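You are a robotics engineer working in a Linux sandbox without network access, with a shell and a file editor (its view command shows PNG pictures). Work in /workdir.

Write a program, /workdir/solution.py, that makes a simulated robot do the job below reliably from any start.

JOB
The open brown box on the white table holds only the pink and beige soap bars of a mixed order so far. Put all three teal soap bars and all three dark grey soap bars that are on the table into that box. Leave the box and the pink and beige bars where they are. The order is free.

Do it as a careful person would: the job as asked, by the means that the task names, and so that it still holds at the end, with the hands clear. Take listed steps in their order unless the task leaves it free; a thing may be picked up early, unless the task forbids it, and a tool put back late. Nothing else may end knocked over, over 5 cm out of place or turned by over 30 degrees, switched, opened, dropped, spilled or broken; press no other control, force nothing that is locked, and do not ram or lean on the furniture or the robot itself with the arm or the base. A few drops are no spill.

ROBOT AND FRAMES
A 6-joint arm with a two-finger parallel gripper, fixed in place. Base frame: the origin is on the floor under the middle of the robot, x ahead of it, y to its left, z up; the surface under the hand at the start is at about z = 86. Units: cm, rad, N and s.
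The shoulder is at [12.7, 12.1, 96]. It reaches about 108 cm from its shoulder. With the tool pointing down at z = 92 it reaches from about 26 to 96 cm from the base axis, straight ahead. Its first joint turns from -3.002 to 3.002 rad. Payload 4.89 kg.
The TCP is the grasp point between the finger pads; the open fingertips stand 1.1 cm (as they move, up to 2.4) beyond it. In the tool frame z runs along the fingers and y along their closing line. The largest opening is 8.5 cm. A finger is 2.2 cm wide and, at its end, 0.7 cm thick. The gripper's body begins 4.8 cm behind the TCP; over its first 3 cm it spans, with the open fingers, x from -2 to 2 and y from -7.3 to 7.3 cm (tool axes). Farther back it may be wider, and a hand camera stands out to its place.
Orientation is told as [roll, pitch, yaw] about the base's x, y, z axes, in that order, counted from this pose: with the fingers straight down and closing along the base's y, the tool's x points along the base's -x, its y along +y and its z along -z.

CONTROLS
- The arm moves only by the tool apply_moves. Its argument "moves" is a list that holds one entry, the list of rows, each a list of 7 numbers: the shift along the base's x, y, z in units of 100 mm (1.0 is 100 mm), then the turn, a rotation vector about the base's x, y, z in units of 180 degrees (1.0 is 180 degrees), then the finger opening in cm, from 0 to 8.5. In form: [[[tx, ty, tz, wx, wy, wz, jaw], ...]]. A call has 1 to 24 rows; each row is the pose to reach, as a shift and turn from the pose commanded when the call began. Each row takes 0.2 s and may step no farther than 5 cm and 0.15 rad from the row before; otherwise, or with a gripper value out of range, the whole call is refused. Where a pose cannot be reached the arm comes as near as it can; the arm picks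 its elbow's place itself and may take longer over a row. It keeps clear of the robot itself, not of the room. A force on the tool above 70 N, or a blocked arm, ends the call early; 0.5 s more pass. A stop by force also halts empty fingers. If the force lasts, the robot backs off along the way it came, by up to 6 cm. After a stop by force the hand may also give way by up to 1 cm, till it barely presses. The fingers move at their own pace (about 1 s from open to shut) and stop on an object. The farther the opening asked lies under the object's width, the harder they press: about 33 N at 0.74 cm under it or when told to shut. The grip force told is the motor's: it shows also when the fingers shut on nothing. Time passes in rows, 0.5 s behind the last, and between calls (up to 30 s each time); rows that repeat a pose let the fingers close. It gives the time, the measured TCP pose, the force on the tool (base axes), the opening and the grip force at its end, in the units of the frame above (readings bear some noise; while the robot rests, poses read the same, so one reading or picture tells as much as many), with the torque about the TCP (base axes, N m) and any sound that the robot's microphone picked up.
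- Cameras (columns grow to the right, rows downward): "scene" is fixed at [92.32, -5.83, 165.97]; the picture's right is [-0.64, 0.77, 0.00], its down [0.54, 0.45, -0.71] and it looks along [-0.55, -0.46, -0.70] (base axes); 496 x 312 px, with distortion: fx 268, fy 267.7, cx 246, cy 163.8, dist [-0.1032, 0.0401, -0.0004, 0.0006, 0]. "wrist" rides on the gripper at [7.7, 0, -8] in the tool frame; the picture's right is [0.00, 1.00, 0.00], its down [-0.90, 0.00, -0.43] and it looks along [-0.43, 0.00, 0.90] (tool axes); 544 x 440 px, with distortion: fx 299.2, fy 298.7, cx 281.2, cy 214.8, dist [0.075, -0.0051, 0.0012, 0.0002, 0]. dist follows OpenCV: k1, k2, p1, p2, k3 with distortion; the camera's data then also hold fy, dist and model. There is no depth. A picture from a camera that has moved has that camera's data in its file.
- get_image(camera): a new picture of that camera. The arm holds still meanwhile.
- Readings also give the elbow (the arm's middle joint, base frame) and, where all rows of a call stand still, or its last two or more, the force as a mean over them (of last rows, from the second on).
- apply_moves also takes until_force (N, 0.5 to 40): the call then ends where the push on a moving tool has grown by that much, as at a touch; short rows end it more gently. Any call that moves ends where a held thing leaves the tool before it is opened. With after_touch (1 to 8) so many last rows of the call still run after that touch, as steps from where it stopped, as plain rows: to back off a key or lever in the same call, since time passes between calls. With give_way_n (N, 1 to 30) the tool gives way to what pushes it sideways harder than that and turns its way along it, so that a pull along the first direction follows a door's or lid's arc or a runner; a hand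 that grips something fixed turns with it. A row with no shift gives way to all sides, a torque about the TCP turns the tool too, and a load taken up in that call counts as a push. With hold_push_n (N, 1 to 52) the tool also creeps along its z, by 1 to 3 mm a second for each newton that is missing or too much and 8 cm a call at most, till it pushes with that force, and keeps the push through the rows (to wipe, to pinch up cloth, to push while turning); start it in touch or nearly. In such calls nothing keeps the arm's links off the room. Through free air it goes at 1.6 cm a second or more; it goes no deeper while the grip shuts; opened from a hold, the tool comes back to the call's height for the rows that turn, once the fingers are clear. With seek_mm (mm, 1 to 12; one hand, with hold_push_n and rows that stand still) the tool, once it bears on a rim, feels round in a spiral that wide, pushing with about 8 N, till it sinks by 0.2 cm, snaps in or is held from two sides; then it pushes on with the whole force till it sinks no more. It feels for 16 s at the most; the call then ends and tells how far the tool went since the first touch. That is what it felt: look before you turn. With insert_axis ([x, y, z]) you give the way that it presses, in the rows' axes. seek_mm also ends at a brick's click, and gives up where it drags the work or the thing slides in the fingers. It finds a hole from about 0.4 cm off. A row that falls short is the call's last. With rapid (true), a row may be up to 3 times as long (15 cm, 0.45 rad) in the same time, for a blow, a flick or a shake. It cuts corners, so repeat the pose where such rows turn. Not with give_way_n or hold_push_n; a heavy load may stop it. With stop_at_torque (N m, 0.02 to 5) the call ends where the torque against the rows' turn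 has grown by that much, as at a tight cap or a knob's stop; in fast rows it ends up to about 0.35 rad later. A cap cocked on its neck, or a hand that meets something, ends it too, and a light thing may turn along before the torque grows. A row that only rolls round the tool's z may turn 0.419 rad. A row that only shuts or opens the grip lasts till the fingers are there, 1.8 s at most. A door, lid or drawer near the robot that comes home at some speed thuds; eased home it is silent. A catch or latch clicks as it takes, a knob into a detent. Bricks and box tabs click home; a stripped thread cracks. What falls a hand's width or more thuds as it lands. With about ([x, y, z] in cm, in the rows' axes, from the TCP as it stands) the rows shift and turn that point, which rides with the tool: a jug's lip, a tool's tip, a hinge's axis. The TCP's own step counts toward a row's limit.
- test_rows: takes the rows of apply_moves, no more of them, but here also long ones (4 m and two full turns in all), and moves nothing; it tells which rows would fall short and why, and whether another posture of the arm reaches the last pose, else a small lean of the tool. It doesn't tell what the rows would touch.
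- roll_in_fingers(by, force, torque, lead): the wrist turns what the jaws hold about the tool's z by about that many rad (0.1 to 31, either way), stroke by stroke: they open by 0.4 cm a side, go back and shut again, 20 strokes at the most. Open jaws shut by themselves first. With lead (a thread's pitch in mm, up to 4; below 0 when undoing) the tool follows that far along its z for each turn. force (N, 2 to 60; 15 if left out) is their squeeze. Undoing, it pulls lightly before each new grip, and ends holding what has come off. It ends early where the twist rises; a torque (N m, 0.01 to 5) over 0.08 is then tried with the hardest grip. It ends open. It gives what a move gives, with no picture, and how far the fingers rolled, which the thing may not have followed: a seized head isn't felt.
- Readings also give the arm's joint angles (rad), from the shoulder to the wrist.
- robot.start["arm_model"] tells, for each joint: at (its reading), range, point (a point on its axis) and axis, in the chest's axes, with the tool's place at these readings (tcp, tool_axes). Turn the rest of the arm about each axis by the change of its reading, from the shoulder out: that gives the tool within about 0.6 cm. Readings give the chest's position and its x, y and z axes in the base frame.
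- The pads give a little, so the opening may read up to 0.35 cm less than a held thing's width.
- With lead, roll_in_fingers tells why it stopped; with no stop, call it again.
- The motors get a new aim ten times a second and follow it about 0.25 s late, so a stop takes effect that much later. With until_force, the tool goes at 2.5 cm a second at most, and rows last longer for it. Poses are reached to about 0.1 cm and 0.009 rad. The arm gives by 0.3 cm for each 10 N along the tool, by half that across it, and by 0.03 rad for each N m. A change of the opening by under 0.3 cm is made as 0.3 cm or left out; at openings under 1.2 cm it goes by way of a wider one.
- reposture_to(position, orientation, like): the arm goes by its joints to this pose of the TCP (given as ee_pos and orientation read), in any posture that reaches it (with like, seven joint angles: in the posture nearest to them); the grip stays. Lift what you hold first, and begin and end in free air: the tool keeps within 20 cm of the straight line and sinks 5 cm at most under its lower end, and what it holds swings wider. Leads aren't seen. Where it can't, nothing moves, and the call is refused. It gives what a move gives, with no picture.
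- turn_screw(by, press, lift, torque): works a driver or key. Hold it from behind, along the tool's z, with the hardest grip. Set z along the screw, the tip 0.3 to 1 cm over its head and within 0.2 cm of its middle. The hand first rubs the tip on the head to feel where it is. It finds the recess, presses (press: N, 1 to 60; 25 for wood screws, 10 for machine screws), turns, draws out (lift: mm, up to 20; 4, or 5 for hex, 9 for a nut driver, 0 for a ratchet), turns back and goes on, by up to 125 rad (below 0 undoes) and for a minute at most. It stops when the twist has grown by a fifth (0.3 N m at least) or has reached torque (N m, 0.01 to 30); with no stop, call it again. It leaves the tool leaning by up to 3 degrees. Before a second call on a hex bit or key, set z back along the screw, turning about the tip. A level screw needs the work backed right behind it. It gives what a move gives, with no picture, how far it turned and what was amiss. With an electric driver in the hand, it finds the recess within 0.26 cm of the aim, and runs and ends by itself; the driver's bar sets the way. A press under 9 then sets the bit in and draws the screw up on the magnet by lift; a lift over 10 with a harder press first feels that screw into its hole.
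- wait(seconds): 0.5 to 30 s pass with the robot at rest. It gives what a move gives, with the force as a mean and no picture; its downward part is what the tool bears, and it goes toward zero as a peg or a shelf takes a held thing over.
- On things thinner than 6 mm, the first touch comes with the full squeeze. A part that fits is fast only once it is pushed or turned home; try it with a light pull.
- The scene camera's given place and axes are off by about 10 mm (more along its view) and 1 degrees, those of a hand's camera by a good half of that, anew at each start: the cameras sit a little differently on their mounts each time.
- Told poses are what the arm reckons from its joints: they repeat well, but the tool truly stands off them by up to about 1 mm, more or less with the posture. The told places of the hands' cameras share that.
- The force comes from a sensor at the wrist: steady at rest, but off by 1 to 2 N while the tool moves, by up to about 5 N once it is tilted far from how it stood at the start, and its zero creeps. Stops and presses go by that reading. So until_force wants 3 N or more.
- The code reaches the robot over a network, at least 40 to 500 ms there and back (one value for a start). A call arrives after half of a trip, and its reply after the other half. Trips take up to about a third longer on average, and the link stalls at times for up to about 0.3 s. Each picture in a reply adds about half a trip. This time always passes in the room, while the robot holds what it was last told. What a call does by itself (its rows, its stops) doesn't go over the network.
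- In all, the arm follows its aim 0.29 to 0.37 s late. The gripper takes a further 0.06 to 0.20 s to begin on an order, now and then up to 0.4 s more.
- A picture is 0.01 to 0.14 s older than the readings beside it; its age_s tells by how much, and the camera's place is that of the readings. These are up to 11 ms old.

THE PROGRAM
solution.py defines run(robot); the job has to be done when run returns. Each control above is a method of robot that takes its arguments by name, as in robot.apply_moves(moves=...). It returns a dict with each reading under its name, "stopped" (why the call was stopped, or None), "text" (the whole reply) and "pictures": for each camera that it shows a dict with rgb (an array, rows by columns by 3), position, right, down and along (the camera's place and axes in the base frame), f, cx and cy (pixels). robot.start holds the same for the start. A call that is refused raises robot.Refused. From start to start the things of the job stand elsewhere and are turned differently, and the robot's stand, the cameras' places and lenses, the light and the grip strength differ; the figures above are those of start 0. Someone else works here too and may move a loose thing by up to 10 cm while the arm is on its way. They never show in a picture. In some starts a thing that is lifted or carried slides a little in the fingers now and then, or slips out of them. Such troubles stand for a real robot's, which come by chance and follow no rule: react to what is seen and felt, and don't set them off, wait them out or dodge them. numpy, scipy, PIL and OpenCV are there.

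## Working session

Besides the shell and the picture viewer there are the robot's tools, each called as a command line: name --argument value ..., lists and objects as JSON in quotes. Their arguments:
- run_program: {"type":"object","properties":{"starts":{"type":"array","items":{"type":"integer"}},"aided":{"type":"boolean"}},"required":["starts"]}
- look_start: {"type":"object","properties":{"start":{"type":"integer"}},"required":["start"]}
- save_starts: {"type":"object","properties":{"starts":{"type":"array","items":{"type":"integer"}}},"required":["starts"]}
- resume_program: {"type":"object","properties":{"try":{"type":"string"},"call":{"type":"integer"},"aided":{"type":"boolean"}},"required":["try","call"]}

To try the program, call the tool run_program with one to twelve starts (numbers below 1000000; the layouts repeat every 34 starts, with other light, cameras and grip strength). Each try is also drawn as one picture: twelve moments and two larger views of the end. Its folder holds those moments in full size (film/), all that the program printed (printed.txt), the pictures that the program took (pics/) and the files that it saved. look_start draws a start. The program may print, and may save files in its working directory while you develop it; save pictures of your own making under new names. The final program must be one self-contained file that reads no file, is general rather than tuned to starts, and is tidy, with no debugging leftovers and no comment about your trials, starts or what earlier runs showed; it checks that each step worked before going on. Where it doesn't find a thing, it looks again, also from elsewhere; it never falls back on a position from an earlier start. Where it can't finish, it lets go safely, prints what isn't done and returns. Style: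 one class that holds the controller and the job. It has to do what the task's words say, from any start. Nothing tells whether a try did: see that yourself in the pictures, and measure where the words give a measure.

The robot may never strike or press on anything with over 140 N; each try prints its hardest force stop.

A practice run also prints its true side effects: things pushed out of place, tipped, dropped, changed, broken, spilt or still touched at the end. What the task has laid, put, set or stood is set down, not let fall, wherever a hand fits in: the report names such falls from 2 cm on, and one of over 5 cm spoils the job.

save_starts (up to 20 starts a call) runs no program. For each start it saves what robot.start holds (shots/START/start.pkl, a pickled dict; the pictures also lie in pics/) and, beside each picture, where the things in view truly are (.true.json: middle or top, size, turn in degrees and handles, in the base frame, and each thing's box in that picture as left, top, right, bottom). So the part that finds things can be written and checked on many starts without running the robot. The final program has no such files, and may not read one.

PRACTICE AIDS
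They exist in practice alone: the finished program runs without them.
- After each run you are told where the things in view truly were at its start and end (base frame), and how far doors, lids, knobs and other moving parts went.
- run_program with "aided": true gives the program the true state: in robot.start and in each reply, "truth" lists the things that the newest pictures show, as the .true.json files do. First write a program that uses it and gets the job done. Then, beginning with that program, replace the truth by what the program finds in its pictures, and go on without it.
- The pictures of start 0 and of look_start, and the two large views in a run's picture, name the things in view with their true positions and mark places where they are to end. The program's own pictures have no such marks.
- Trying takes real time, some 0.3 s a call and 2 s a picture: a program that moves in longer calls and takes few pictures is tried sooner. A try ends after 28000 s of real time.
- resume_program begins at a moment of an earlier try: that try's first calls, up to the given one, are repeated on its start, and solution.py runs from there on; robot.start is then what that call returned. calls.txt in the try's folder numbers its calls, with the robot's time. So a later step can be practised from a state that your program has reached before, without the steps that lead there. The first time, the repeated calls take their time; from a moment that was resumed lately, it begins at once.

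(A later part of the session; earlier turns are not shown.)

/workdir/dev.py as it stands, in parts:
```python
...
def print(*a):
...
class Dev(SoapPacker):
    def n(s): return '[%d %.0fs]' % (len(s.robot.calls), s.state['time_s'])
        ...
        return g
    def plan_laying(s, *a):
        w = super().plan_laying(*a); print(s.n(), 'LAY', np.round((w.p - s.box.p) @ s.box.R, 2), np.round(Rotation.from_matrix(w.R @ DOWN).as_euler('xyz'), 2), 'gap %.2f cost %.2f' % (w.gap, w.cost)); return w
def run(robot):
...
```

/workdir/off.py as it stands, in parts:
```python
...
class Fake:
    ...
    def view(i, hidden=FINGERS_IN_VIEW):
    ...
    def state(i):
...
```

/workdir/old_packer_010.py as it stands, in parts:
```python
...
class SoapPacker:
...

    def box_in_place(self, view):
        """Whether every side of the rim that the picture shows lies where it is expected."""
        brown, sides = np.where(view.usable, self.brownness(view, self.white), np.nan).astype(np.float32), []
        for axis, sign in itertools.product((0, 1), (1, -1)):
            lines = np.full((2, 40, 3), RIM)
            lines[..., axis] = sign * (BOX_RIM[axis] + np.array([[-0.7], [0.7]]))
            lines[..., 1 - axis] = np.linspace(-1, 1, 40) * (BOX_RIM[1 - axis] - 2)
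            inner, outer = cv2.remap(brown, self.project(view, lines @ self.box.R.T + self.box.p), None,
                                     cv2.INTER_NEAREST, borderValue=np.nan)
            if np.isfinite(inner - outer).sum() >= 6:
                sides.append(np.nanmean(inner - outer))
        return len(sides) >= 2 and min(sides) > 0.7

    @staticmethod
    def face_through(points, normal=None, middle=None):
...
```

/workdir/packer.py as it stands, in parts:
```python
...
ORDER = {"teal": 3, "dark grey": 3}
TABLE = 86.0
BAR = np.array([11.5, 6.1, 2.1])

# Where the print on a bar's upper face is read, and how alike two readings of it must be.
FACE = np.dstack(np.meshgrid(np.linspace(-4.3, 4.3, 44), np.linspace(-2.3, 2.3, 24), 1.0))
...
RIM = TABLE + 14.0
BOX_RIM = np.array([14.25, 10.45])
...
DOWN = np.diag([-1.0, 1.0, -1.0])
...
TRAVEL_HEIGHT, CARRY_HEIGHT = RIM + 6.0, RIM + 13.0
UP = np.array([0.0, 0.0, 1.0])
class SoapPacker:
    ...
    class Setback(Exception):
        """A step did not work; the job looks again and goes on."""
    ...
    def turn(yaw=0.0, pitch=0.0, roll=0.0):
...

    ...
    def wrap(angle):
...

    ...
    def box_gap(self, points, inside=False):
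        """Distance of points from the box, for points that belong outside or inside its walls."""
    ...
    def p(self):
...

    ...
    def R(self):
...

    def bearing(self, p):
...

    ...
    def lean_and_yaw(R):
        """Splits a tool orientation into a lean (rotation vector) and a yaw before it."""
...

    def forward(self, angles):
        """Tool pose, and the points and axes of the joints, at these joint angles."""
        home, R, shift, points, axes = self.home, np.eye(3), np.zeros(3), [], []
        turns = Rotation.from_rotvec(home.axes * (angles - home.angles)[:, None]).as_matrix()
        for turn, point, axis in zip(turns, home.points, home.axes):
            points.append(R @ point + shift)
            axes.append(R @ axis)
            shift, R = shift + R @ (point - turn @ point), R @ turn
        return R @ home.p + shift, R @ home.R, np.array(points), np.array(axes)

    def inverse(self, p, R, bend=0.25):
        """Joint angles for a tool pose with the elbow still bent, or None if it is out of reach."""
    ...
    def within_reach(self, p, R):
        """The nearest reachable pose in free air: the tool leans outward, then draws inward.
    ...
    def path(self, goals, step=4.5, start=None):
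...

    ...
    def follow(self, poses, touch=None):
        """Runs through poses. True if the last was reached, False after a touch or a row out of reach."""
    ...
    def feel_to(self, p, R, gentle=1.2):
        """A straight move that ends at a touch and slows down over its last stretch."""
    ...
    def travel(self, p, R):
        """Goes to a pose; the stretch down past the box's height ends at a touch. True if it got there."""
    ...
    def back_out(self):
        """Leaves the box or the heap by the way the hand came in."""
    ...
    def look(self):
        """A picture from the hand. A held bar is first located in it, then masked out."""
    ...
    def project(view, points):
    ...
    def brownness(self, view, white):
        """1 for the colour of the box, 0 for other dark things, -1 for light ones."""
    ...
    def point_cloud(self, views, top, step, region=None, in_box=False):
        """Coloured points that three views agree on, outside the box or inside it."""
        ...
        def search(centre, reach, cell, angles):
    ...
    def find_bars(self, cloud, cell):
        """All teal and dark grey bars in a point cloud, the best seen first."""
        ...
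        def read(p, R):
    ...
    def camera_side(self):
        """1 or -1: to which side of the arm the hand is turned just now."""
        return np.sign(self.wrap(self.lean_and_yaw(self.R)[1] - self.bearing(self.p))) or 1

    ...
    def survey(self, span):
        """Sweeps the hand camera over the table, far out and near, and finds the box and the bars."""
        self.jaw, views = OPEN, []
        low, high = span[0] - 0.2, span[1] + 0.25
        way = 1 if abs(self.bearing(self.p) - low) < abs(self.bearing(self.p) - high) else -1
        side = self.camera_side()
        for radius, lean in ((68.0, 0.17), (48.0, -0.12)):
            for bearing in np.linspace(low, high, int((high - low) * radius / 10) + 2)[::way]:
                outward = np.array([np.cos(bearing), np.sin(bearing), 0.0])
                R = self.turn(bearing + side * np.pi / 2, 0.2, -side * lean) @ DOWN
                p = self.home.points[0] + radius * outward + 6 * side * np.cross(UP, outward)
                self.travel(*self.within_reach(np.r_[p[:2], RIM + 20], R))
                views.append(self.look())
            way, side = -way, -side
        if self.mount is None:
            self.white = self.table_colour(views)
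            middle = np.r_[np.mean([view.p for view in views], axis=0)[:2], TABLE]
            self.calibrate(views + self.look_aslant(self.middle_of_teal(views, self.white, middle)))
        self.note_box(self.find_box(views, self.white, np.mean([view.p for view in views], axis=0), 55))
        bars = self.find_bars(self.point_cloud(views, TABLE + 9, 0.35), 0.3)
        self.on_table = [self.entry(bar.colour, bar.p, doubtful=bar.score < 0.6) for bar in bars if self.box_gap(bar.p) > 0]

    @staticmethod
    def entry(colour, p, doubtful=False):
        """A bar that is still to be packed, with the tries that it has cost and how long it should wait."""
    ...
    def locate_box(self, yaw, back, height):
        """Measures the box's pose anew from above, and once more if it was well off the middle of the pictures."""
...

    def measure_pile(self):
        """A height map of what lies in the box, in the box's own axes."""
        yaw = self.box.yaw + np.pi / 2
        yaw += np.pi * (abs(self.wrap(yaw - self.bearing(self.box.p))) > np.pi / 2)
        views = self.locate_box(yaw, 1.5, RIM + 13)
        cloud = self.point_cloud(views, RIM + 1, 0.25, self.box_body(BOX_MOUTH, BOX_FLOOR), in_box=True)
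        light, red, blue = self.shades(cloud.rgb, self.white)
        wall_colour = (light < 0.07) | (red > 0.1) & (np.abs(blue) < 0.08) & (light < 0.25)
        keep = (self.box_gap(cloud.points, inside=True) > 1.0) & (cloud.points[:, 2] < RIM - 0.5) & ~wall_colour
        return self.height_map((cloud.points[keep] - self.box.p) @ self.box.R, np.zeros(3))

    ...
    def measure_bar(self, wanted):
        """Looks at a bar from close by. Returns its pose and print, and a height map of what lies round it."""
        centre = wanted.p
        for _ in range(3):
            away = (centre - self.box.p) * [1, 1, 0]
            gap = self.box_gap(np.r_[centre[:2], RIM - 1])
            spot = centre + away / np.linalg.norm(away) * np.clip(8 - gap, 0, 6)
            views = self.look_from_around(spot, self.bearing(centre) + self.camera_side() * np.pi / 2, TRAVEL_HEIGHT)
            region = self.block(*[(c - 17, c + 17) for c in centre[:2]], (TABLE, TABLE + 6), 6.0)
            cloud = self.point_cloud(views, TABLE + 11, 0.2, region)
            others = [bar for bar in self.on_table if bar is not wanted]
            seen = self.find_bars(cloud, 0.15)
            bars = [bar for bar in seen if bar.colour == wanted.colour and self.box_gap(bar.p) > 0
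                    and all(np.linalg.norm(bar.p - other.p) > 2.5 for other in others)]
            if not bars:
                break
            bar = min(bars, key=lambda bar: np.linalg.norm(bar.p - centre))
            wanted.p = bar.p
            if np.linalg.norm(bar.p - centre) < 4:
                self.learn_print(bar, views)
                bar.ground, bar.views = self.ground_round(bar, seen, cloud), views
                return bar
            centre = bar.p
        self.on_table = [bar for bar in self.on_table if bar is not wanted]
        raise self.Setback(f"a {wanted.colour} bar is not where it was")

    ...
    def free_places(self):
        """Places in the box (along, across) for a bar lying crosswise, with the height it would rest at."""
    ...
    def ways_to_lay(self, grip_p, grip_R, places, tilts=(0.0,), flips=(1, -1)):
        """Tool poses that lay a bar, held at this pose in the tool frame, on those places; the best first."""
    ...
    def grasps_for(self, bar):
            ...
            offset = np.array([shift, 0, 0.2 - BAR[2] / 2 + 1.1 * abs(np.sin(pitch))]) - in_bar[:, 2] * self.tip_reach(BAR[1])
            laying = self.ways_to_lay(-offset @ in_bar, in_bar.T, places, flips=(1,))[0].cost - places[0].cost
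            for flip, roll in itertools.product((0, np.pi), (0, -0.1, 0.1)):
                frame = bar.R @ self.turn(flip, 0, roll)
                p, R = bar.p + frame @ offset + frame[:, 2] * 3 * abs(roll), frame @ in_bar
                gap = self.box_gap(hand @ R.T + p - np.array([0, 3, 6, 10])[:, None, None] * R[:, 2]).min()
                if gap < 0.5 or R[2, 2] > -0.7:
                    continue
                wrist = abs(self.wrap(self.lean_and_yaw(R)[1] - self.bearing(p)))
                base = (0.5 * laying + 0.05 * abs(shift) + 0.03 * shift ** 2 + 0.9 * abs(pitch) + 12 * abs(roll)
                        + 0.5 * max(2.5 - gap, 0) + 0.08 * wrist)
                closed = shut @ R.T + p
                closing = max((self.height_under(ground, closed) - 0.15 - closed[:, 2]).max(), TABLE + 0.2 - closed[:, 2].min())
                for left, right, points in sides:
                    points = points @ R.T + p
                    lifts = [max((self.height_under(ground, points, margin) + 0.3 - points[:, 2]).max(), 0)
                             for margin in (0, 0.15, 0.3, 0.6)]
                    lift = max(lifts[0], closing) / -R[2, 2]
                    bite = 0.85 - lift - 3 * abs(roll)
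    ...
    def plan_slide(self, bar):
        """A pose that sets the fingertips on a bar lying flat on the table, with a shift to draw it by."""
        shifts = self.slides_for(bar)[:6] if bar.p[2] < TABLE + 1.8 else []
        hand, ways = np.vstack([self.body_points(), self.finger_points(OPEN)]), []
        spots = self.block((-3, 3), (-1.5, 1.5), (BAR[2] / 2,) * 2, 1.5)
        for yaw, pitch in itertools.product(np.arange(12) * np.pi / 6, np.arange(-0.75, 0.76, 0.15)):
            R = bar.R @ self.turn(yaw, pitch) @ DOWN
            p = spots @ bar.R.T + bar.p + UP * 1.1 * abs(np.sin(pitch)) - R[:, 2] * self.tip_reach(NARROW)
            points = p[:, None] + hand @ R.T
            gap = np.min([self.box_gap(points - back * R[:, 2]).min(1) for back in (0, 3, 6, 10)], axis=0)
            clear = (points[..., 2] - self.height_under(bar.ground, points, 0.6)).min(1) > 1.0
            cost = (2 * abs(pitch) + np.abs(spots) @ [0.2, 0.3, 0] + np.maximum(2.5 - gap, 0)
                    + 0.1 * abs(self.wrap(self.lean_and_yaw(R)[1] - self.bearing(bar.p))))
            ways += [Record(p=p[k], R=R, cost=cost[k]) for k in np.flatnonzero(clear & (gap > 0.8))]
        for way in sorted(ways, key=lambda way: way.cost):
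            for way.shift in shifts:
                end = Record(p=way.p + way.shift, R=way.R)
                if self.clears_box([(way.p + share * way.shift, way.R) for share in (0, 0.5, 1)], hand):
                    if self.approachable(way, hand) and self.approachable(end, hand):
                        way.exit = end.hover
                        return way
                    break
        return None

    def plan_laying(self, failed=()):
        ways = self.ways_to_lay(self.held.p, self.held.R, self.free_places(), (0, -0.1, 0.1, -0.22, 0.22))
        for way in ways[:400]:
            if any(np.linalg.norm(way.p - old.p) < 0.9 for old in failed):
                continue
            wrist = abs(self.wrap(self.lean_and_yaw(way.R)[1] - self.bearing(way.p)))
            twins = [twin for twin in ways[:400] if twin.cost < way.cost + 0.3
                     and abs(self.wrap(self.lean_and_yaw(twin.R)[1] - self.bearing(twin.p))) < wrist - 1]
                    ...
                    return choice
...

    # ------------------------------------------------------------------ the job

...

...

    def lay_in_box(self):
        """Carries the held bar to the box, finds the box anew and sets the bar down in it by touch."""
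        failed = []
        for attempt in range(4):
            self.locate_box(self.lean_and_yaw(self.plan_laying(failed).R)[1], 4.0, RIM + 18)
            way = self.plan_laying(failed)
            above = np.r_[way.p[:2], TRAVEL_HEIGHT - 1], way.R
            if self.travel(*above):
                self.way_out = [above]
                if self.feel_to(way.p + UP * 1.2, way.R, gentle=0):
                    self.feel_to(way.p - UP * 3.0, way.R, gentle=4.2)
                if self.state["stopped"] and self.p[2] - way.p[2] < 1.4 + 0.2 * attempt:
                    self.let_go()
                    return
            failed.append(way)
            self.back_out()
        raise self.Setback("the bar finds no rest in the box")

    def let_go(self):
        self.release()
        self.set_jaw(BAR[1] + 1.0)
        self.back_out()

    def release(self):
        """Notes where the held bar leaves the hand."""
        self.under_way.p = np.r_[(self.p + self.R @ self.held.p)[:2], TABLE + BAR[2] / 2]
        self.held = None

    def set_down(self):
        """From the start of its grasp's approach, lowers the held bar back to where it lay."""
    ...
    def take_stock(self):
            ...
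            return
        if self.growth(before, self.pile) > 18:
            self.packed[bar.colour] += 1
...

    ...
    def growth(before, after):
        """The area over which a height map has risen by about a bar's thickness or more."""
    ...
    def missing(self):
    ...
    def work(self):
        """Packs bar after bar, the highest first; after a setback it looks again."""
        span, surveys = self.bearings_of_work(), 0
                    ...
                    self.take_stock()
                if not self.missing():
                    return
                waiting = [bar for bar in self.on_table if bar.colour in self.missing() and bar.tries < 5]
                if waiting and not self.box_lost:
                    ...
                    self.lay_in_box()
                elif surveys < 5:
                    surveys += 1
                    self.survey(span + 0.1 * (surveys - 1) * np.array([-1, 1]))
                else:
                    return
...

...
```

```bash
cd /workdir; python3 - <<'E'
s=open('packer.py').read()
def rep(a,b,n=1):
    global s
    assert s.count(a)==n,(s.count(a),a)
    s=s.replace(a,b)
rep('''    def forward(self, angles):''','''    def wrist_angle(self, p, R):
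        """How far the hand is turned against the arm in a pose."""
        return self.wrap(self.lean_and_yaw(R)[1] - self.bearing(p))

    def forward(self, angles):''')
rep('np.sign(self.wrap(self.lean_and_yaw(self.R)[1] - self.bearing(self.p))) or 1','np.sign(self.wrist_angle(self.p, self.R)) or 1')
rep('''                wrist = abs(self.wrap(self.lean_and_yaw(R)[1] - self.bearing(p)))
''','')
rep('+ 0.08 * wrist)','+ 0.08 * abs(self.wrist_angle(p, R)))')
rep('0.1 * abs(self.wrap(self.lean_and_yaw(R)[1] - self.bearing(bar.p))))','0.1 * abs(self.wrist_angle(bar.p, R)))')
a=s.index('    def plan_laying('); b=s.index('    # ------------------------------------------------------------------ the job')
s=s[:a]+'''    def plan_laying(self, failed):
        """The best way to lay the held bar that the arm reaches with little turning of the wrist."""
        def effort(way):
            wrist = self.wrist_angle(way.p, way.R)
            return way.cost + 0.2 * abs(wrist - now) + 2 * max(abs(wrist) - 2.75, 0)

        now = self.wrist_angle(self.p, self.R)
        ways = self.ways_to_lay(self.held.p, self.held.R, self.free_places(), (0, -0.1, 0.1, -0.22, 0.22))
        for way in sorted(ways[:400], key=effort):
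            if all(np.linalg.norm(way.p - old.p) > 0.9 for old in failed) and self.inverse(way.p, way.R) is not None:
                return way
        raise self.Setback("no place in the box can be reached")

'''+s[b:]
a=s.index('    def lay_in_box('); b=s.index('    def let_go(')
s=s[:a]+'''    def lay_in_box(self):
        """Carries the held bar to the box, checks the box and the hold, and sets the bar down in it."""
        failed = []
        for attempt in range(4):
            yaw = self.lean_and_yaw(self.plan_laying(failed).R)[1]
            self.travel(*self.within_reach(np.r_[self.box.p[:2], CARRY_HEIGHT], self.turn(yaw, 0.2) @ DOWN))
            if not self.box_in_place(self.look()):
                self.locate_box(yaw, 4.0, RIM + 18)
            way = self.plan_laying(failed)
            self.lower_to(way)
            if self.state["stopped"] and self.p[2] - way.p[2] < 1.4 + 0.2 * attempt:
                self.let_go()
                return
            failed.append(way)
            self.back_out()
        raise self.Setback("the bar finds no rest in the box")

    def lower_to(self, way):
        """Lowers the held bar till it touches. It feels its way for the last stretch, or throughout if it has turned."""
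        above, near = (np.r_[way.p[:2], TRAVEL_HEIGHT - 1], way.R), (way.p + UP * 2.5, way.R)
        self.way_out = [above]
        if self.held.steady:
            clear = self.follow(self.path([above, near], step=3.0))
        else:
            clear = self.travel(*above) and self.feel_to(*near, gentle=0)
        if clear:
            self.feel_to(way.p - UP * 3.0, way.R, gentle=4.2)

'''+s[b:]
rep('''    def measure_pile(self):''','''    def box_in_place(self, view):
        """Whether a picture shows the edge of the rim where it is expected, on a short side and on a long one."""
        brown = np.where(view.usable, self.brownness(view, self.white), np.nan).astype(np.float32)
        for axis in (0, 1):
            pairs = np.full((2, 2, 40, 3), RIM)
            pairs[..., axis] = np.array([[1], [-1]]) * (BOX_RIM[axis] + np.array([-1.6, 0.8]))[:, None, None]
            pairs[..., 1 - axis] = np.linspace(-1, 1, 40) * (BOX_RIM[1 - axis] - 2)
            pixels = self.project(view, pairs.reshape(2, -1, 3) @ self.box.R.T + self.box.p)
            inner, outer = cv2.remap(brown, pixels, None, cv2.INTER_NEAREST, borderValue=np.nan)
            if (inner > outer).sum() < max(0.7 * np.isfinite(inner - outer).sum(), 3):
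                return False
        return True

    def measure_pile(self):''')
open('packer.py','w').write(s)
d=open('dev.py').read()
d=d.replace("    def plan_laying(s, *a):\n        w = super().plan_laying(*a);","    def box_in_place(s, v):\n        r = super().box_in_place(v); print(s.n(), 'in place', r); return r\n    def plan_laying(s, *a):\n        t = time.process_time(); w = super().plan_laying(*a);").replace("'gap %.2f cost %.2f' % (w.gap, w.cost))","'gap %.2f cost %.2f %.1fs' % (w.gap, w.cost, time.process_time() - t))")
open('dev.py','w').write(d)
E
cat packer.py dev.py > solution.py; python3 -c "import solution"; awk 'length>130' packer.py | wc -l
```

```text
0
```

run_program --starts '[33,28,19,20]'

```text
start 33: the program ran to its end; ended at 459 s after 277 calls; force stops 0; side effects: none; picture: runs/015_start33/film.png
truly, at the start (base frame, cm): soap bar middle [41.0, -73.7, 87.0], turned 37.0 degrees; storage box middle [21.9, -57.3, 93.0], turned -135.0 degrees; soap bar middle [31.7, -31.7, 87.0], turned -45.0 degrees; soap bar middle [59.8, -43.4, 89.1], turned -167.0 degrees; soap bar middle [65.4, -48.9, 89.1], turned 23.0 degrees; soap bar middle [76.6, -41.1, 89.1], turned 160.0 degrees; soap bar middle [69.4, -56.8, 88.6], turned 167.0 degrees; right box-two latch middle [11.4, -67.8, 98.2], turned to 170.0 degrees (shut 0.0, open 170.0); left box-two latch middle [32.4, -46.8, 98.2], turned to 170.0 degrees (shut 0.0, open 170.0); soap bar middle [15.3, -59.0, 87.3], turned -135.0 degrees; soap bar middle [23.6, -50.7, 87.3], turned -135.0 degrees; soap bar middle [20.2, -63.9, 87.3], turned -135.0 degrees; soap bar middle [28.5, -55.6, 87.3], turned -135.0 degrees
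truly, at the end (base frame, cm): soap bar middle [41.1, -74.0, 87.0], turned 37.0 degrees; storage box middle [21.9, -57.3, 93.0], turned -135.0 degrees; soap bar middle [18.7, -60.5, 93.6], turned -44.0 degrees; soap bar middle [19.6, -61.1, 91.5], turned 136.0 degrees; soap bar middle [23.6, -53.4, 89.4], turned -45.0 degrees; soap bar middle [18.8, -60.5, 89.4], turned 136.0 degrees; soap bar middle [25.8, -55.6, 91.5], turned 135.0 degrees; right box-two latch middle [11.4, -67.8, 98.2], turned to 170.0 degrees (shut 0.0, open 170.0); left box-two latch middle [32.4, -46.8, 98.2], turned to 170.0 degrees (shut 0.0, open 170.0); soap bar middle [20.2, -63.9, 87.3], turned -135.0 degrees; soap bar middle [28.5, -55.6, 87.3], turned -135.0 degrees; soap bar middle [15.3, -59.0, 87.3], turned -135.0 degrees; soap bar middle [23.6, -50.7, 87.3], turned -135.0 degrees; soap bar middle [59.0, -75.7, 89.1], turned 178.0 degrees; soap bar middle [57.7, -50.7, 87.0], turned 151.0 degrees
truly, parts that move: right box-two latch turns from 0 (shut) to 170 (open) degrees: 170 at the start, 170 to 170 on the way, 170 at the end; left box-two latch turns from 0 (shut) to 170 (open) degrees: 170 at the start, 170 to 170 on the way, 170 at the end
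Looking again: the bar has slipped out of the fingers.
Looking again: the bar has slipped out of the fingers.
Done: all teal and dark grey bars lie in the box.
cpu 83

start 28: the program ran to its end; ended at 566 s after 330 calls; force stops 0; side effects: none; picture: runs/015_start28/film.png
truly, at the start (base frame, cm): soap bar middle [43.5, -70.3, 87.0], turned -133.0 degrees; storage box middle [25.5, -53.7, 93.0], turned -135.0 degrees; soap bar middle [39.1, -28.6, 87.0], turned -11.0 degrees; soap bar middle [63.3, -39.9, 89.1], turned -167.0 degrees; soap bar middle [68.9, -45.4, 89.1], turned 23.0 degrees; soap bar middle [80.1, -37.5, 89.1], turned 160.0 degrees; soap bar middle [72.9, -53.2, 88.6], turned 167.0 degrees; right box-two latch middle [15.0, -64.2, 98.2], turned to 170.0 degrees (shut 0.0, open 170.0); left box-two latch middle [36.0, -43.2, 98.2], turned to 170.0 degrees (shut 0.0, open 170.0); soap bar middle [18.9, -55.4, 87.3], turned -135.0 degrees; soap bar middle [27.1, -47.1, 87.3], turned -135.0 degrees; soap bar middle [23.8, -60.3, 87.3], turned -135.0 degrees; soap bar middle [32.1, -52.1, 87.3], turned -135.0 degrees
truly, at the end (base frame, cm): soap bar middle [28.6, -51.3, 91.5], turned -45.0 degrees; storage box middle [25.5, -53.7, 93.0], turned -135.0 degrees; soap bar middle [22.3, -56.4, 91.5], turned -45.0 degrees; soap bar middle [22.6, -56.7, 93.6], turned 135.0 degrees; soap bar middle [28.6, -50.8, 93.6], turned -46.0 degrees; right box-two latch middle [15.0, -64.2, 98.2], turned to 170.0 degrees (shut 0.0, open 170.0); left box-two latch middle [36.0, -43.2, 98.2], turned to 170.0 degrees (shut 0.0, open 170.0); soap bar middle [23.8, -60.3, 87.3], turned -135.0 degrees; soap bar middle [32.1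, -52.1, 87.3], turned -135.0 degrees; soap bar middle [18.9, -55.4, 87.3], turned -135.0 degrees; soap bar middle [27.1, -47.1, 87.3], turned -135.0 degrees; soap bar middle [62.6, -72.1, 89.1], turned 178.0 degrees; soap bar middle [61.3, -47.2, 87.0], turned 151.0 degrees
truly, parts that move: right box-two latch turns from 0 (shut) to 170 (open) degrees: 170 at the start, 170 to 170 on the way, 170 at the end; left box-two latch turns from 0 (shut) to 170 (open) degrees: 170 at the start, 170 to 170 on the way, 170 at the end
Looking again: a teal bar is hemmed in, others go first.
Looking again: a teal bar is hemmed in, others go first.
Looking again: the bar has slipped out of the fingers.
Looking again: the bar has slipped out of the fingers.
Done: all teal and dark grey bars lie in the box.
cpu 103

start 19: the program ran to its end; ended at 514 s after 260 calls; force stops 0; side effects: none; picture: runs/015_start19/film.png
truly, at the start (base frame, cm): soap bar middle [53.7, -65.5, 87.0], turned 30.0 degrees; storage box middle [27.7, -57.4, 93.0], turned 12.0 degrees; soap bar middle [32.3, -25.1, 87.0], turned -3.0 degrees; soap bar middle [66.9, -43.5, 89.1], turned -167.0 degrees; soap bar middle [72.5, -48.9, 89.1], turned 23.0 degrees; soap bar middle [83.6, -41.1, 89.1], turned 160.0 degrees; soap bar middle [76.5, -56.8, 88.6], turned 167.0 degrees; right box-two latch middle [42.3, -54.4, 98.2], turned to 170.0 degrees (shut 0.0, open 170.0)
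truly, at the end (base frame, cm): soap bar middle [23.8, -58.1, 93.6], turned -78.0 degrees; storage box middle [27.7, -57.4, 93.0], turned 12.0 degrees; soap bar middle [32.2, -57.2, 93.6], turned -79.0 degrees; soap bar middle [23.2, -56.8, 89.4], turned -78.0 degrees; soap bar middle [31.3, -55.6, 89.4], turned -78.0 degrees; soap bar middle [24.0, -59.1, 91.5], turned 101.0 degrees; soap bar middle [31.8, -56.4, 91.5], turned -79.0 degrees; left box-two latch middle [13.2, -60.4, 98.2], turned to 170.0 degrees (shut 0.0, open 170.0); right box-two latch middle [42.3, -54.4, 98.2], turned to 170.0 degrees (shut 0.0, open 170.0); soap bar middle [22.7, -62.0, 87.3], turned 12.0 degrees; soap bar middle [34.2, -59.6, 87.3], turned 12.0 degrees; soap bar middle [21.3, -55.2, 87.3], turned 12.0 degrees; soap bar middle [32.8, -52.8, 87.3], turned 12.0 degrees
truly, parts that move: right box-two latch turns from 0 (shut) to 170 (open) degrees: 170 at the start, 170 to 170 on the way, 170 at the end; left box-two latch turns from 0 (shut) to 170 (open) degrees: 170 at the start, 170 to 170 on the way, 170 at the end
Done: all teal and dark grey bars lie in the box.
cpu 75

start 20: the program ran to its end; ended at 449 s after 288 calls; force stops 0; side effects: none; picture: runs/015_start20/film.png
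truly, at the start (base frame, cm): 
truly, at the end (base frame, cm): soap bar middle [19.7, -68.3, 91.5], turned 135.0 degrees; storage box middle [21.9, -64.3, 93.0], turned -135.0 degrees; soap bar middle [24.7, -61.5, 91.5], turned -45.0 degrees; soap bar middle [24.7, -61.5, 93.6], turned 136.0 degrees; soap bar middle [19.3, -68.4, 93.6], turned 135.0 degrees; soap bar middle [25.3, -62.1, 89.4], turned 136.0 degrees; soap bar middle [19.3, -68.0, 89.4], turned 134.0 degrees; right box-two latch middle [11.4, -74.8, 98.2], turned to 170.0 degrees (shut 0.0, open 170.0); left box-two latch middle [32.4, -53.8, 98.2], turned to 170.0 degrees (shut 0.0, open 170.0); soap bar middle [20.3, -70.9, 87.3], turned -135.0 degrees; soap bar middle [28.5, -62.7, 87.3], turned -135.0 degrees; soap bar middle [15.3, -66.0, 87.3], turned -135.0 degrees; soap bar middle [23.6, -57.7, 87.3], turned -135.0 degrees; soap bar middle [59.0, -82.7, 89.1], turned 178.0 degrees; soap bar middle [57.7, -57.8, 87.0], turned 151.0 degrees
truly, parts that move: right box-two latch turns from 0 (shut) to 170 (open) degrees: 170 at the start, 170 to 170 on the way, 170 at the end; left box-two latch turns from 0 (shut) to 170 (open) degrees: 170 at the start, 170 to 170 on the way, 170 at the end
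Looking again: a teal bar is hemmed in, others go first.
Looking again: a teal bar is hemmed in, others go first.
Done: all teal and dark grey bars lie in the box.
cpu 87
```

```bash
cd /workdir; cut -c1-200 runs/015_start33/dev.txt | sed -n 1,140p; grep -n -B8 -A3 "slipped" runs/015_start28/dev.txt | cut -c1-200; python3 t18.py 015
```

```text
[1 0s] box 1 [ 23.33 -56.93] 44.0 score 1.34
[48 50s] mount [-0.16  0.24 -0.22] [-0.97 -0.14  0.79] white [161. 161. 153.]
[48 50s] box 16 [ 21.93 -57.35] 44.5 score 1.72
[48 50s]   bar teal [ 65.34 -49.1   89.2 ] rpy [-0. -0. 25.] s=0.99 own=0.81 con=1.45
[48 50s]   bar teal [ 59.73 -43.54  89.14] rpy [-1.  1. 11.] s=0.97 own=0.76 con=1.57
[48 50s]   bar teal [ 76.29 -41.47  89.2 ] rpy [  0.   0. 160.] s=0.83 own=0.64 con=1.58
[48 50s]   bar dark grey [ 68.68 -56.89  88.7 ] rpy [ 21.  -8. 166.] s=0.78 own=0.58 con=1.85
[48 50s]   bar dark grey [ 40.88 -74.19  87.08] rpy [ 1. -1. 35.] s=0.78 own=0.60 con=2.36
[48 50s]   bar dark grey [ 31.54 -32.02  87.09] rpy [  0.   0. 122.] s=0.62 own=0.47 con=2.45
[56 77s] box 4 [ 21.73 -57.55] 44.5 score 1.66
[64 88s]   bar teal [ 65.41 -49.11  89.26] rpy [ 1. -0. 22.] s=1.00 own=0.84 con=1.66
[64 88s]   bar teal [ 59.66 -43.74  89.3 ] rpy [-0.  0. 11.] s=0.97 own=0.84 con=1.71
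[64 88s]   bar dark grey [ 69.43 -56.83  88.56] rpy [ 21.  -7. 161.] s=0.80 own=0.72 con=2.19
[64 88s]   bar teal [ 76.39 -41.11  89.2 ] rpy [  2.  -0. 160.] s=0.71 own=0.55 con=1.58
[64 88s] MEASURED teal [ 65.41 -49.11  89.26] rpy [ 1. -0. 22.] s=1.00 own=0.84 con=1.66
[65 88s] GRASP teal [ 68.7 -47.9  90.3] in bar [ 3.5  -0.12  1.05] rpy [ 0.02 -0.    0.39] open 7.55 bite 0.85 cost 1.79 gap 21.1  1.5s
[68 101s] match  [0. 0. 0. 0. 0. 0.] 0.67
[70 106s] match  [ 0.05 -0.02  0.    0.    0.    0.  ] 0.69
[71 108s] jaw 4.8 [68.64, -47.9, 90.41] 6.12 26.9 [-0.7, 1.1, 1.5]
[74 110s] match hand [0.   0.02 0.   0.   0.   0.  ] 0.81
[75 113s] LAY [-4.22 -1.9  90.59] [ 0.   -0.01 -0.79] gap 0.99 cost 3.08 0.1s
[77 118s] match hand [ 0.15 -0.03  0.    0.    0.    0.  ] 0.71
[77 118s] in place True
[77 118s] LAY [ 4.2  -1.75 90.58] [ 0.   -0.01 -0.79] gap 0.99 cost 3.06 0.1s
   [79] t=124.1 [25.97, -55.87, 90.72] [-0.6, 0.0, 0.1] 6.12 ['stopped in row 12: touch']
[80 126s] jaw 7.1 [25.96, -55.87, 90.72] 7.16 0.0 [-0.5, -0.4, -0.2]
[89 134s] box 4 [ 21.73 -57.55] 45.5 score 1.66
[89 134s] growth 90.2
[97 146s]   bar teal [ 76.4  -41.25  89.34] rpy [ -1.  -0. 160.] s=0.86 own=0.69 con=2.04
[97 146s] MEASURED teal [ 76.4  -41.25  89.34] rpy [ -1.  -0. 159.] s=0.86 own=0.69 con=2.04
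[98 146s] GRASP teal [ 76.7 -41.4  90.5] in bar [-0.28  0.    1.2 ] rpy [ 0.01  0.16 -0.36] open 8.40 bite 0.85 cost 0.18 gap 32.6  1.6s
[101 160s] match  [ 0.03 -0.02  0.    0.    0.    0.  ] 0.86
[103 165s] match  [ 0.    0.02 -0.04  0.    0.    0.  ] 0.84
[104 167s] jaw 4.8 [76.69, -41.35, 90.53] 6.08 26.8 [0.1, 0.6, 0.6]
   [106] t=168.8 [77.49, -41.77, 96.45] [-0.6, 0.6, -0.8] 4.84 ['stopped in row 5: the held thing left the tool; the commanded pose is now the measured one']
Looking again: the bar has slipped out of the fingers.
[115 180s] box 4 [ 21.73 -57.55] 45.5 score 1.66
[115 180s] growth 3.1
[123 192s]   bar teal [ 77.15 -42.    89.23] rpy [ -0.  -0. 160.] s=0.82 own=0.69 con=2.15
[123 192s] MEASURED teal [ 77.15 -42.    89.23] rpy [ -0.  -0. 159.] s=0.82 own=0.69 con=2.15
[124 192s] GRASP teal [ 77.4 -42.1  90.4] in bar [-0.28 -0.    1.2 ] rpy [ 0.01  0.16 -0.37] open 8.40 bite 0.85 cost 0.16 gap 33.1  1.7s
[127 206s] match  [-0.02 -0.02  0.    0.    0.    0.  ] 0.85
[129 210s] match  [0.   0.02 0.   0.   0.   0.  ] 0.84
[130 212s] jaw 4.8 [77.42, -42.11, 90.4] 6.08 27.2 [0.2, -0.2, 0.6]
[133 214s] match hand [-0.03 -0.02  0.    0.    0.    0.  ] 0.99
[134 217s] LAY [-4.18 -0.29 90.82] [ 0.    0.15 -0.78] gap 1.21 cost 2.59 0.1s
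[137 224s] match hand [ 0.05  0.05 -0.45  0.    0.01 -0.01] 0.88
[137 224s] in place True
[137 224s] LAY [-4.22 -0.22 91.27] [-0.    0.14 -0.77] gap 1.22 cost 2.59 0.1s
   [139] t=229.9 [18.93, -60.67, 91.34] [-0.1, -0.4, -1.2] 6.08 ['stopped in row 12: touch']
[140 231s] jaw 7.1 [18.93, -60.68, 91.36] 7.16 0.1 [0.1, -0.5, 0.4]
[149 240s] box 4 [ 21.73 -57.45] 45.5 score 1.66
[149 240s] growth 61.2
[157 251s]   bar teal [ 59.77 -43.64  89.28] rpy [ 0.  0. 13.] s=1.03 own=0.82 con=1.75
[157 251s]   bar dark grey [ 68.34 -56.01  88.55] rpy [ 18.  -9. 173.] s=0.54 own=0.67 con=2.18
[157 251s] MEASURED teal [ 59.77 -43.64  89.28] rpy [ 0.  0. 12.] s=1.03 own=0.82 con=1.75
[158 251s] GRASP teal [ 59.8 -43.6  90.3] in bar [-0.    0.    1.05] rpy [0.   0.   0.22] open 8.40 bite 0.85 cost 0.12 gap 13.5  1.6s
[161 264s] match  [0. 0. 0. 0. 0. 0.] 0.70
[163 268s] match  [0. 0. 0. 0. 0. 0.] 0.71
[164 270s] jaw 4.8 [59.86, -43.64, 90.34] 6.08 27.0 [0.5, 0.3, 0.0]
[167 272s] match hand [0.02 0.02 0.   0.   0.   0.  ] 0.94
[168 275s] LAY [-4.22 -1.07 92.66] [ 0.    0.01 -0.78] gap 1.36 cost 4.65 0.1s
[170 280s] match hand [ 0.1  -0.05  0.04  0.    0.    0.  ] 0.79
[170 280s] in place True
[170 280s] LAY [-4.17 -0.97 92.62] [ 0.    0.01 -0.78] gap 1.41 cost 4.65 0.1s
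   [172] t=285.2 [19.53, -61.17, 93.39] [0.2, 0.1, 0.2] 6.08 ['stopped in row 8:  touch']
[173 287s] jaw 7.1 [19.54, -61.0, 93.4] 7.16 0.0 [0.3, 0.0, -0.1]
[182 295s] box 4 [ 21.73 -57.55] 45.5 score 1.67
[182 295s] growth 97.2
[190 306s]   bar dark grey [ 69.36 -56.8   88.75] rpy [ 17.  -9. 168.] s=0.78 own=0.70 con=2.21
[190 306s] MEASURED dark grey [ 69.36 -56.8   88.75] rpy [ 16.  -9. 169.] s=0.78 own=0.70 con=2.21
[191 306s] GRASP dark grey [ 69.6 -56.5  89.7] in bar [-0.   -0.    1.05] rpy [-0.29  0.15 -0.19] open 8.40 bite 0.85 cost 0.09 gap 23.2  1.4s
[194 319s] match  [ 0.   -0.02  0.    0.    0.    0.  ] 0.76
[196 324s] match  [0.08 0.   0.04 0.   0.   0.  ] 0.79
[197 326s] jaw 4.8 [69.57, -56.58, 89.8] 6.12 26.5 [1.2, 0.6, 0.9]
[200 328s] match hand [0.02 0.   0.   0.   0.   0.  ] 0.93
[201 331s] LAY [ 4.2  -1.05 92.63] [ 0.   -0.   -0.78] gap 1.39 cost 4.62 0.1s
[203 336s] match hand [0.07 0.   0.04 0.   0.   0.  ] 0.81
[203 336s] in place True
[203 336s] LAY [ 4.2  -0.98 92.59] [ 0.   -0.   -0.78] gap 1.36 cost 4.62 0.1s
   [205] t=341.7 [25.36, -55.21, 92.8] [0.5, -0.2, 0.4] 6.12 ['stopped in row 11: touch']
[206 343s] jaw 7.1 [25.37, -55.21, 92.8] 7.16 0.1 [0.4, 0.3, 0.5]
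[215 352s] box 4 [ 21.73 -57.55] 45.5 score 1.66
[215 352s] growth 116.3
[223 363s]   bar dark grey [ 31.67 -31.79  87.08] rpy [  1.   0. 136.] s=0.74 own=0.53 con=2.68
[223 363s] MEASURED dark grey [ 31.67 -31.79  87.08] rpy [  1.   0. 135.] s=0.74 own=0.53 con=2.68
[224 363s] GRASP dark grey [ 29.  -29.1  88.3] in bar [3.79 0.   1.25] rpy [-0.02 -0.15 -0.79] open 8.40 bite 0.80 cost 1.63 gap 6.4  1.4s
[227 377s] match  [ 0.   -0.02  0.    0.    0.    0.  ] 0.83
[229 382s] match  [-0.1   0.02  0.    0.    0.    0.  ] 0.82
[230 384s] jaw 4.8 [29.04, -29.0, 88.29] 6.12 26.8 [0.2, -0.7, 0.0]
[233 386s] match hand [-0.07  0.02  0.    0.    0.    0.  ] 0.99
[234 389s] LAY [-4.22  3.86 94.97] [ 0.   -0.15 -0.78] gap 0.92 cost 7.39 0.1s
[236 392s] match hand [0.05 0.   0.   0.   0.   0.  ] 0.98
[236 392s] in place True
[236 392s] LAY [-4.22  3.91 94.97] [ 0.   -0.15 -0.78] gap 0.92 cost 7.39 0.1s
   [238] t=399.0 [15.99, -57.83, 94.95] [0.7, -1.6, -1.3] 6.12 ['stopped in row 14: touch']
[239 400s] jaw 7.1 [15.99, -57.83, 94.95] 7.16 0.0 [0.9, -1.7, -0.5]
[248 409s] box 4 [ 21.73 -57.45] 44.5 score 1.68
[248 409s] growth 106.9
[256 419s]   bar dark grey [ 40.73 -74.02  87.25] rpy [-1. -0. 37.] s=0.91 own=0.67 con=3.04
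[256 419s] MEASURED dark grey [ 40.73 -74.02  87.25] rpy [-1. -0. 37.] s=0.91 own=0.67 con=3.04
[257 419s] GRASP dark grey [ 40.7 -74.   88.3] in bar [0.   0.   1.05] rpy [ 0.01  0.01 -2.49] open 8.40 bite 0.85 cost 0.13 gap 7.0  1.6s
[261 438s] match  [0.07 0.02 0.   0.   0.   0.  ] 0.93
[263 442s] match  [0.02 0.   0.   0.   0.   0.  ] 0.85
[264 444s] jaw 4.8 [40.7, -73.93, 88.3] 6.08 26.9 [0.4, -0.2, 0.2]
[267 446s] match hand [-0.03  0.    0.    0.    0.    0.  ] 0.96
   [268] t=448.5 [40.71, -73.99, 105.11] [-0.4, -0.5, -0.5] 4.84 ['heard: thud', 'stopped in row 8: the held thing left the tool; the commanded pose is now the measured one']
Looking again: the bar has slipped out of the fingers.
[277 459s] box 4 [ 21.73 -57.55] 44.5 score 1.69
[277 459s] growth 25.4
Done: all teal and dark grey bars lie in the box.
cpu 83
57-[149 241s] MEASURED dark grey [ 39.03 -28.46  87.08] rpy [  0.   0. 169.] s=0.82 own=0.61 con=2.92
58-[150 241s] GRASP dark grey [ 39.  -28.5  88.1] in bar [0.   0.   1.05] rpy [-0.01 -0.   -0.2 ] open 8.40 bite 0.85 cost 0.09 gap 3.8  1.6s
59-[153 256s] match  [0. 0. 0. 0. 0. 0.] 0.84
60-[155 260s] match  [-0.05  0.   -0.04  0.    0.    0.  ] 0.79
61-[156 263s] jaw 4.8 [39.06, -28.49, 88.12] 6.09 33.7 [0.1, 0.2, 0.8]
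62-[159 265s] match hand [0.03 0.03 0.   0.   0.   0.  ] 0.97
63-[160 268s] LAY [-4.23 -0.96 92.53] [ 0.    0.01 -0.79] gap 1.35 cost 4.51 0.1s
64-   [161] t=269.1 [38.59, -29.32, 113.01] [0.2, 0.9, 0.1] 4.83 ['heard: thud', 'stopped in row 4: the held thing left the tool; the commanded pose is now the measured one']
65:Looking again: the bar has slipped out of the fingers.
66-[169 277s] box 4 [ 25.32 -53.67] 44.5 score 1.65
67-[169 277s] growth 6.2
68-[177 289s]   bar dark grey [ 39.12 -28.38  86.99] rpy [  0.   0. 168.] s=0.82 own=0.59 con=2.87
69-[177 289s] MEASURED dark grey [ 39.12 -28.38  86.99] rpy [  0.   0. 169.] s=0.82 own=0.59 con=2.87
70-[178 289s] GRASP dark grey [ 40.1 -28.6  88.1] in bar [-1.   -0.    1.12] rpy [-0.   -0.01 -0.2 ] open 8.40 bite 0.78 cost 0.33 gap 4.2  1.4s
71-[181 303s] match  [-0.03  0.    0.    0.    0.    0.  ] 0.88
72-[183 308s] match  [-0.07  0.    0.    0.    0.    0.  ] 0.78
73-[184 310s] jaw 4.8 [40.09, -28.55, 88.18] 6.12 34.0 [0.0, 0.4, 1.2]
74-[187 312s] match hand [0. 0. 0. 0. 0. 0.] 0.97
75-[188 315s] LAY [-4.2  -0.89 92.69] [-0.    0.01 -0.79] gap 1.34 cost 4.46 0.1s
76-   [189] t=316.9 [38.73, -30.88, 113.03] [-0.1, 1.0, 0.5] 4.83 ['heard: thud', 'stopped in row 5: the held thing left the tool; the commanded pose is now the measured one']
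77:Looking again: the bar has slipped out of the fingers.
78-[197 325s] box 4 [ 25.32 -53.57] 44.5 score 1.64
79-[197 325s] growth 5.6
80-[205 336s]   bar dark grey [ 39.24 -28.44  87.03] rpy [ -0.   0. 168.] s=0.83 own=0.57 con=2.68
015_start28 teal ['3s:0.0,0.0', '13s:-0.1,-0.6'] down after 21
015_start28 dark ['2s:0.0,0.0', '11s:0.0,-0.3'] down after 19
015_start28 dark ['2s:0.0,0.0'] SLIP
015_start28 dark ['2s:0.0,0.0'] SLIP
015_start28 teal ['2s:0.0,0.0', '10s:-0.1,-0.3'] down after 18
015_start33 teal [] SLIP
015_start33 teal ['2s:-0.0,0.0', '12s:0.0,-0.5'] down after 19
015_start33 dark ['2s:-0.0,0.0'] SLIP
27 [16.2 18.  21.8]
```

```bash
cd /workdir; python3 - <<'E'
import glob,re,numpy as np
g=[];
for d in sorted(glob.glob('runs/01[2345]_*')):
    L=open(d+'/dev.txt').readlines(); slip=False; surv=None
    for k,l in enumerate(L):
        if 'slipped' in l: slip=True
        if 'jaw 7.1' in l: slip=False
        if 'growth' in l: g.append((float(l.split()[-1]),slip,d[5:]))
        m=re.match(r'\[(\d+) \d+s\] box (\d+)',l)
        if m and int(m[2])>4:
            bars=[x for x in L[k+1:k+12] if x.startswith('['+m[1]+' ') and ' bar ' in x]
            sc=[(x.split()[3][0],re.search(r's=([\d.]+)',x)[1]) for x in bars]
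            if len(bars)!=6 or min(float(s) for _,s in sc)<0.6: print(d[5:],m[1],sc)
print('laid',sorted((a,c) for a,b,c in g if not b)[:12])
print('slip',sorted((a,c) for a,b,c in g if b))
E
for d in runs/01[2345]_*; do grep -H MEASURED $d/dev.txt; done | sed 's/.*MEASURED \(....\).*s=\([0-9.]*\) own=\([0-9.]*\) con=\(.*\)/\1 \2 \3 \4/' | sort -k2 -n | head -8
```

```text
012_start7 46 [('t', '0.97'), ('t', '0.92'), ('t', '0.85'), ('d', '0.85'), ('d', '0.80'), ('d', '0.72'), ('d', '0.48')]
013_start25 48 [('t', '0.94'), ('t', '0.85'), ('t', '0.78'), ('d', '0.78'), ('d', '0.77')]
013_start25 333 [('d', '0.65')]
013_start25 384 [('d', '0.66')]
014_start59 48 [('t', '0.96'), ('t', '0.95'), ('t', '0.86'), ('d', '0.78'), ('d', '0.76'), ('d', '0.76'), ('d', '0.45')]
laid [(57.5, '015_start28'), (60.6, '012_start2'), (61.2, '015_start33'), (62.1, '013_start29'), (62.2, '012_start14'), (62.7, '012_start13'), (63.8, '012_start7'), (64.0, '013_start22'), (64.8, '013_start28'), (65.8, '013_start25'), (66.1, '013_start22'), (66.1, '013_start23')]
slip [(0.0, '013_start23'), (0.0, '013_start31'), (3.1, '015_start33'), (3.8, '014_start59'), (5.4, '014_start59'), (5.6, '015_start28'), (6.2, '015_start28'), (6.9, '012_start14'), (25.4, '015_start33'), (75.4, '013_start28'), (93.8, '014_start33')]
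dark 0.74 0.53 2.68
dark 0.76 0.54 2.67
dark 0.76 0.55 2.57
dark 0.77 0.56 2.63
dark 0.77 0.56 2.66
dark 0.77 0.58 2.55
dark 0.77 0.70 3.59
dark 0.78 0.56 2.65
```

```bash
cd /workdir; python3 - <<'E'
s=open('packer.py').read()
def rep(a,b,n=1):
    global s
    assert s.count(a)==n,(s.count(a),a)
    s=s.replace(a,b)
rep('if self.growth(before, self.pile) > 18:','if self.growth(before, self.pile) > 0.55 * BAR[0] * BAR[1]:')
rep('''        bars = self.find_bars(self.point_cloud(views, TABLE + 9, 0.35), 0.3)
        self.on_table = [self.entry(bar.colour, bar.p, doubtful=bar.score < 0.6) for bar in bars if self.box_gap(bar.p) > 0]
''','''        bars = [bar for bar in self.find_bars(self.point_cloud(views, TABLE + 9, 0.35), 0.3) if self.box_gap(bar.p) > 0]
        self.on_table = [self.entry(bar.colour, bar.p, doubtful=bar.score < SURE_BAR) for bar in bars]
        for colour, count in ORDER.items():
            outside = sum(bar.colour == colour and bar.score >= SURE_BAR for bar in bars)
            self.packed[colour] = min(self.packed[colour], max(count - outside, 0))
''')
rep('''        """Sweeps the hand camera over the table, far out and near, and finds the box and the bars."""''',
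'''        """Sweeps the hand camera over the table and finds the box and the bars. What lies there is not packed."""''')
rep('BAR = np.array([11.5, 6.1, 2.1])\n','BAR = np.array([11.5, 6.1, 2.1])\nSURE_BAR = 0.58  # from this score on, a fitted outline is beyond doubt a bar\n')
rep('if np.linalg.norm(bar.p - centre) < 4:','if np.linalg.norm(bar.p - centre) < 4 and bar.score >= SURE_BAR:')
rep('''        """Packs bar after bar, the highest first; after a setback it looks again."""''',
'''        """Packs bar after bar, the highest first, till a survey finds none left. After a setback it looks again."""''')
rep('''                if not self.missing():
                    return
                waiting =''','''                waiting =''')
rep('''                elif surveys < 5:
                    surveys += 1
                    self.survey(span + 0.1 * (surveys - 1) * np.array([-1, 1]))
''','''                elif surveys < 6:
                    surveys += 1
                    self.survey(span + 0.08 * (surveys - 1) * np.array([-1, 1]))
                    if not self.missing():
                        return
''')
open('packer.py','w').write(s)
E
cat packer.py dev.py > solution.py; python3 -c "import solution"; awk 'length>130' packer.py | wc -l
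```

```text
0
```

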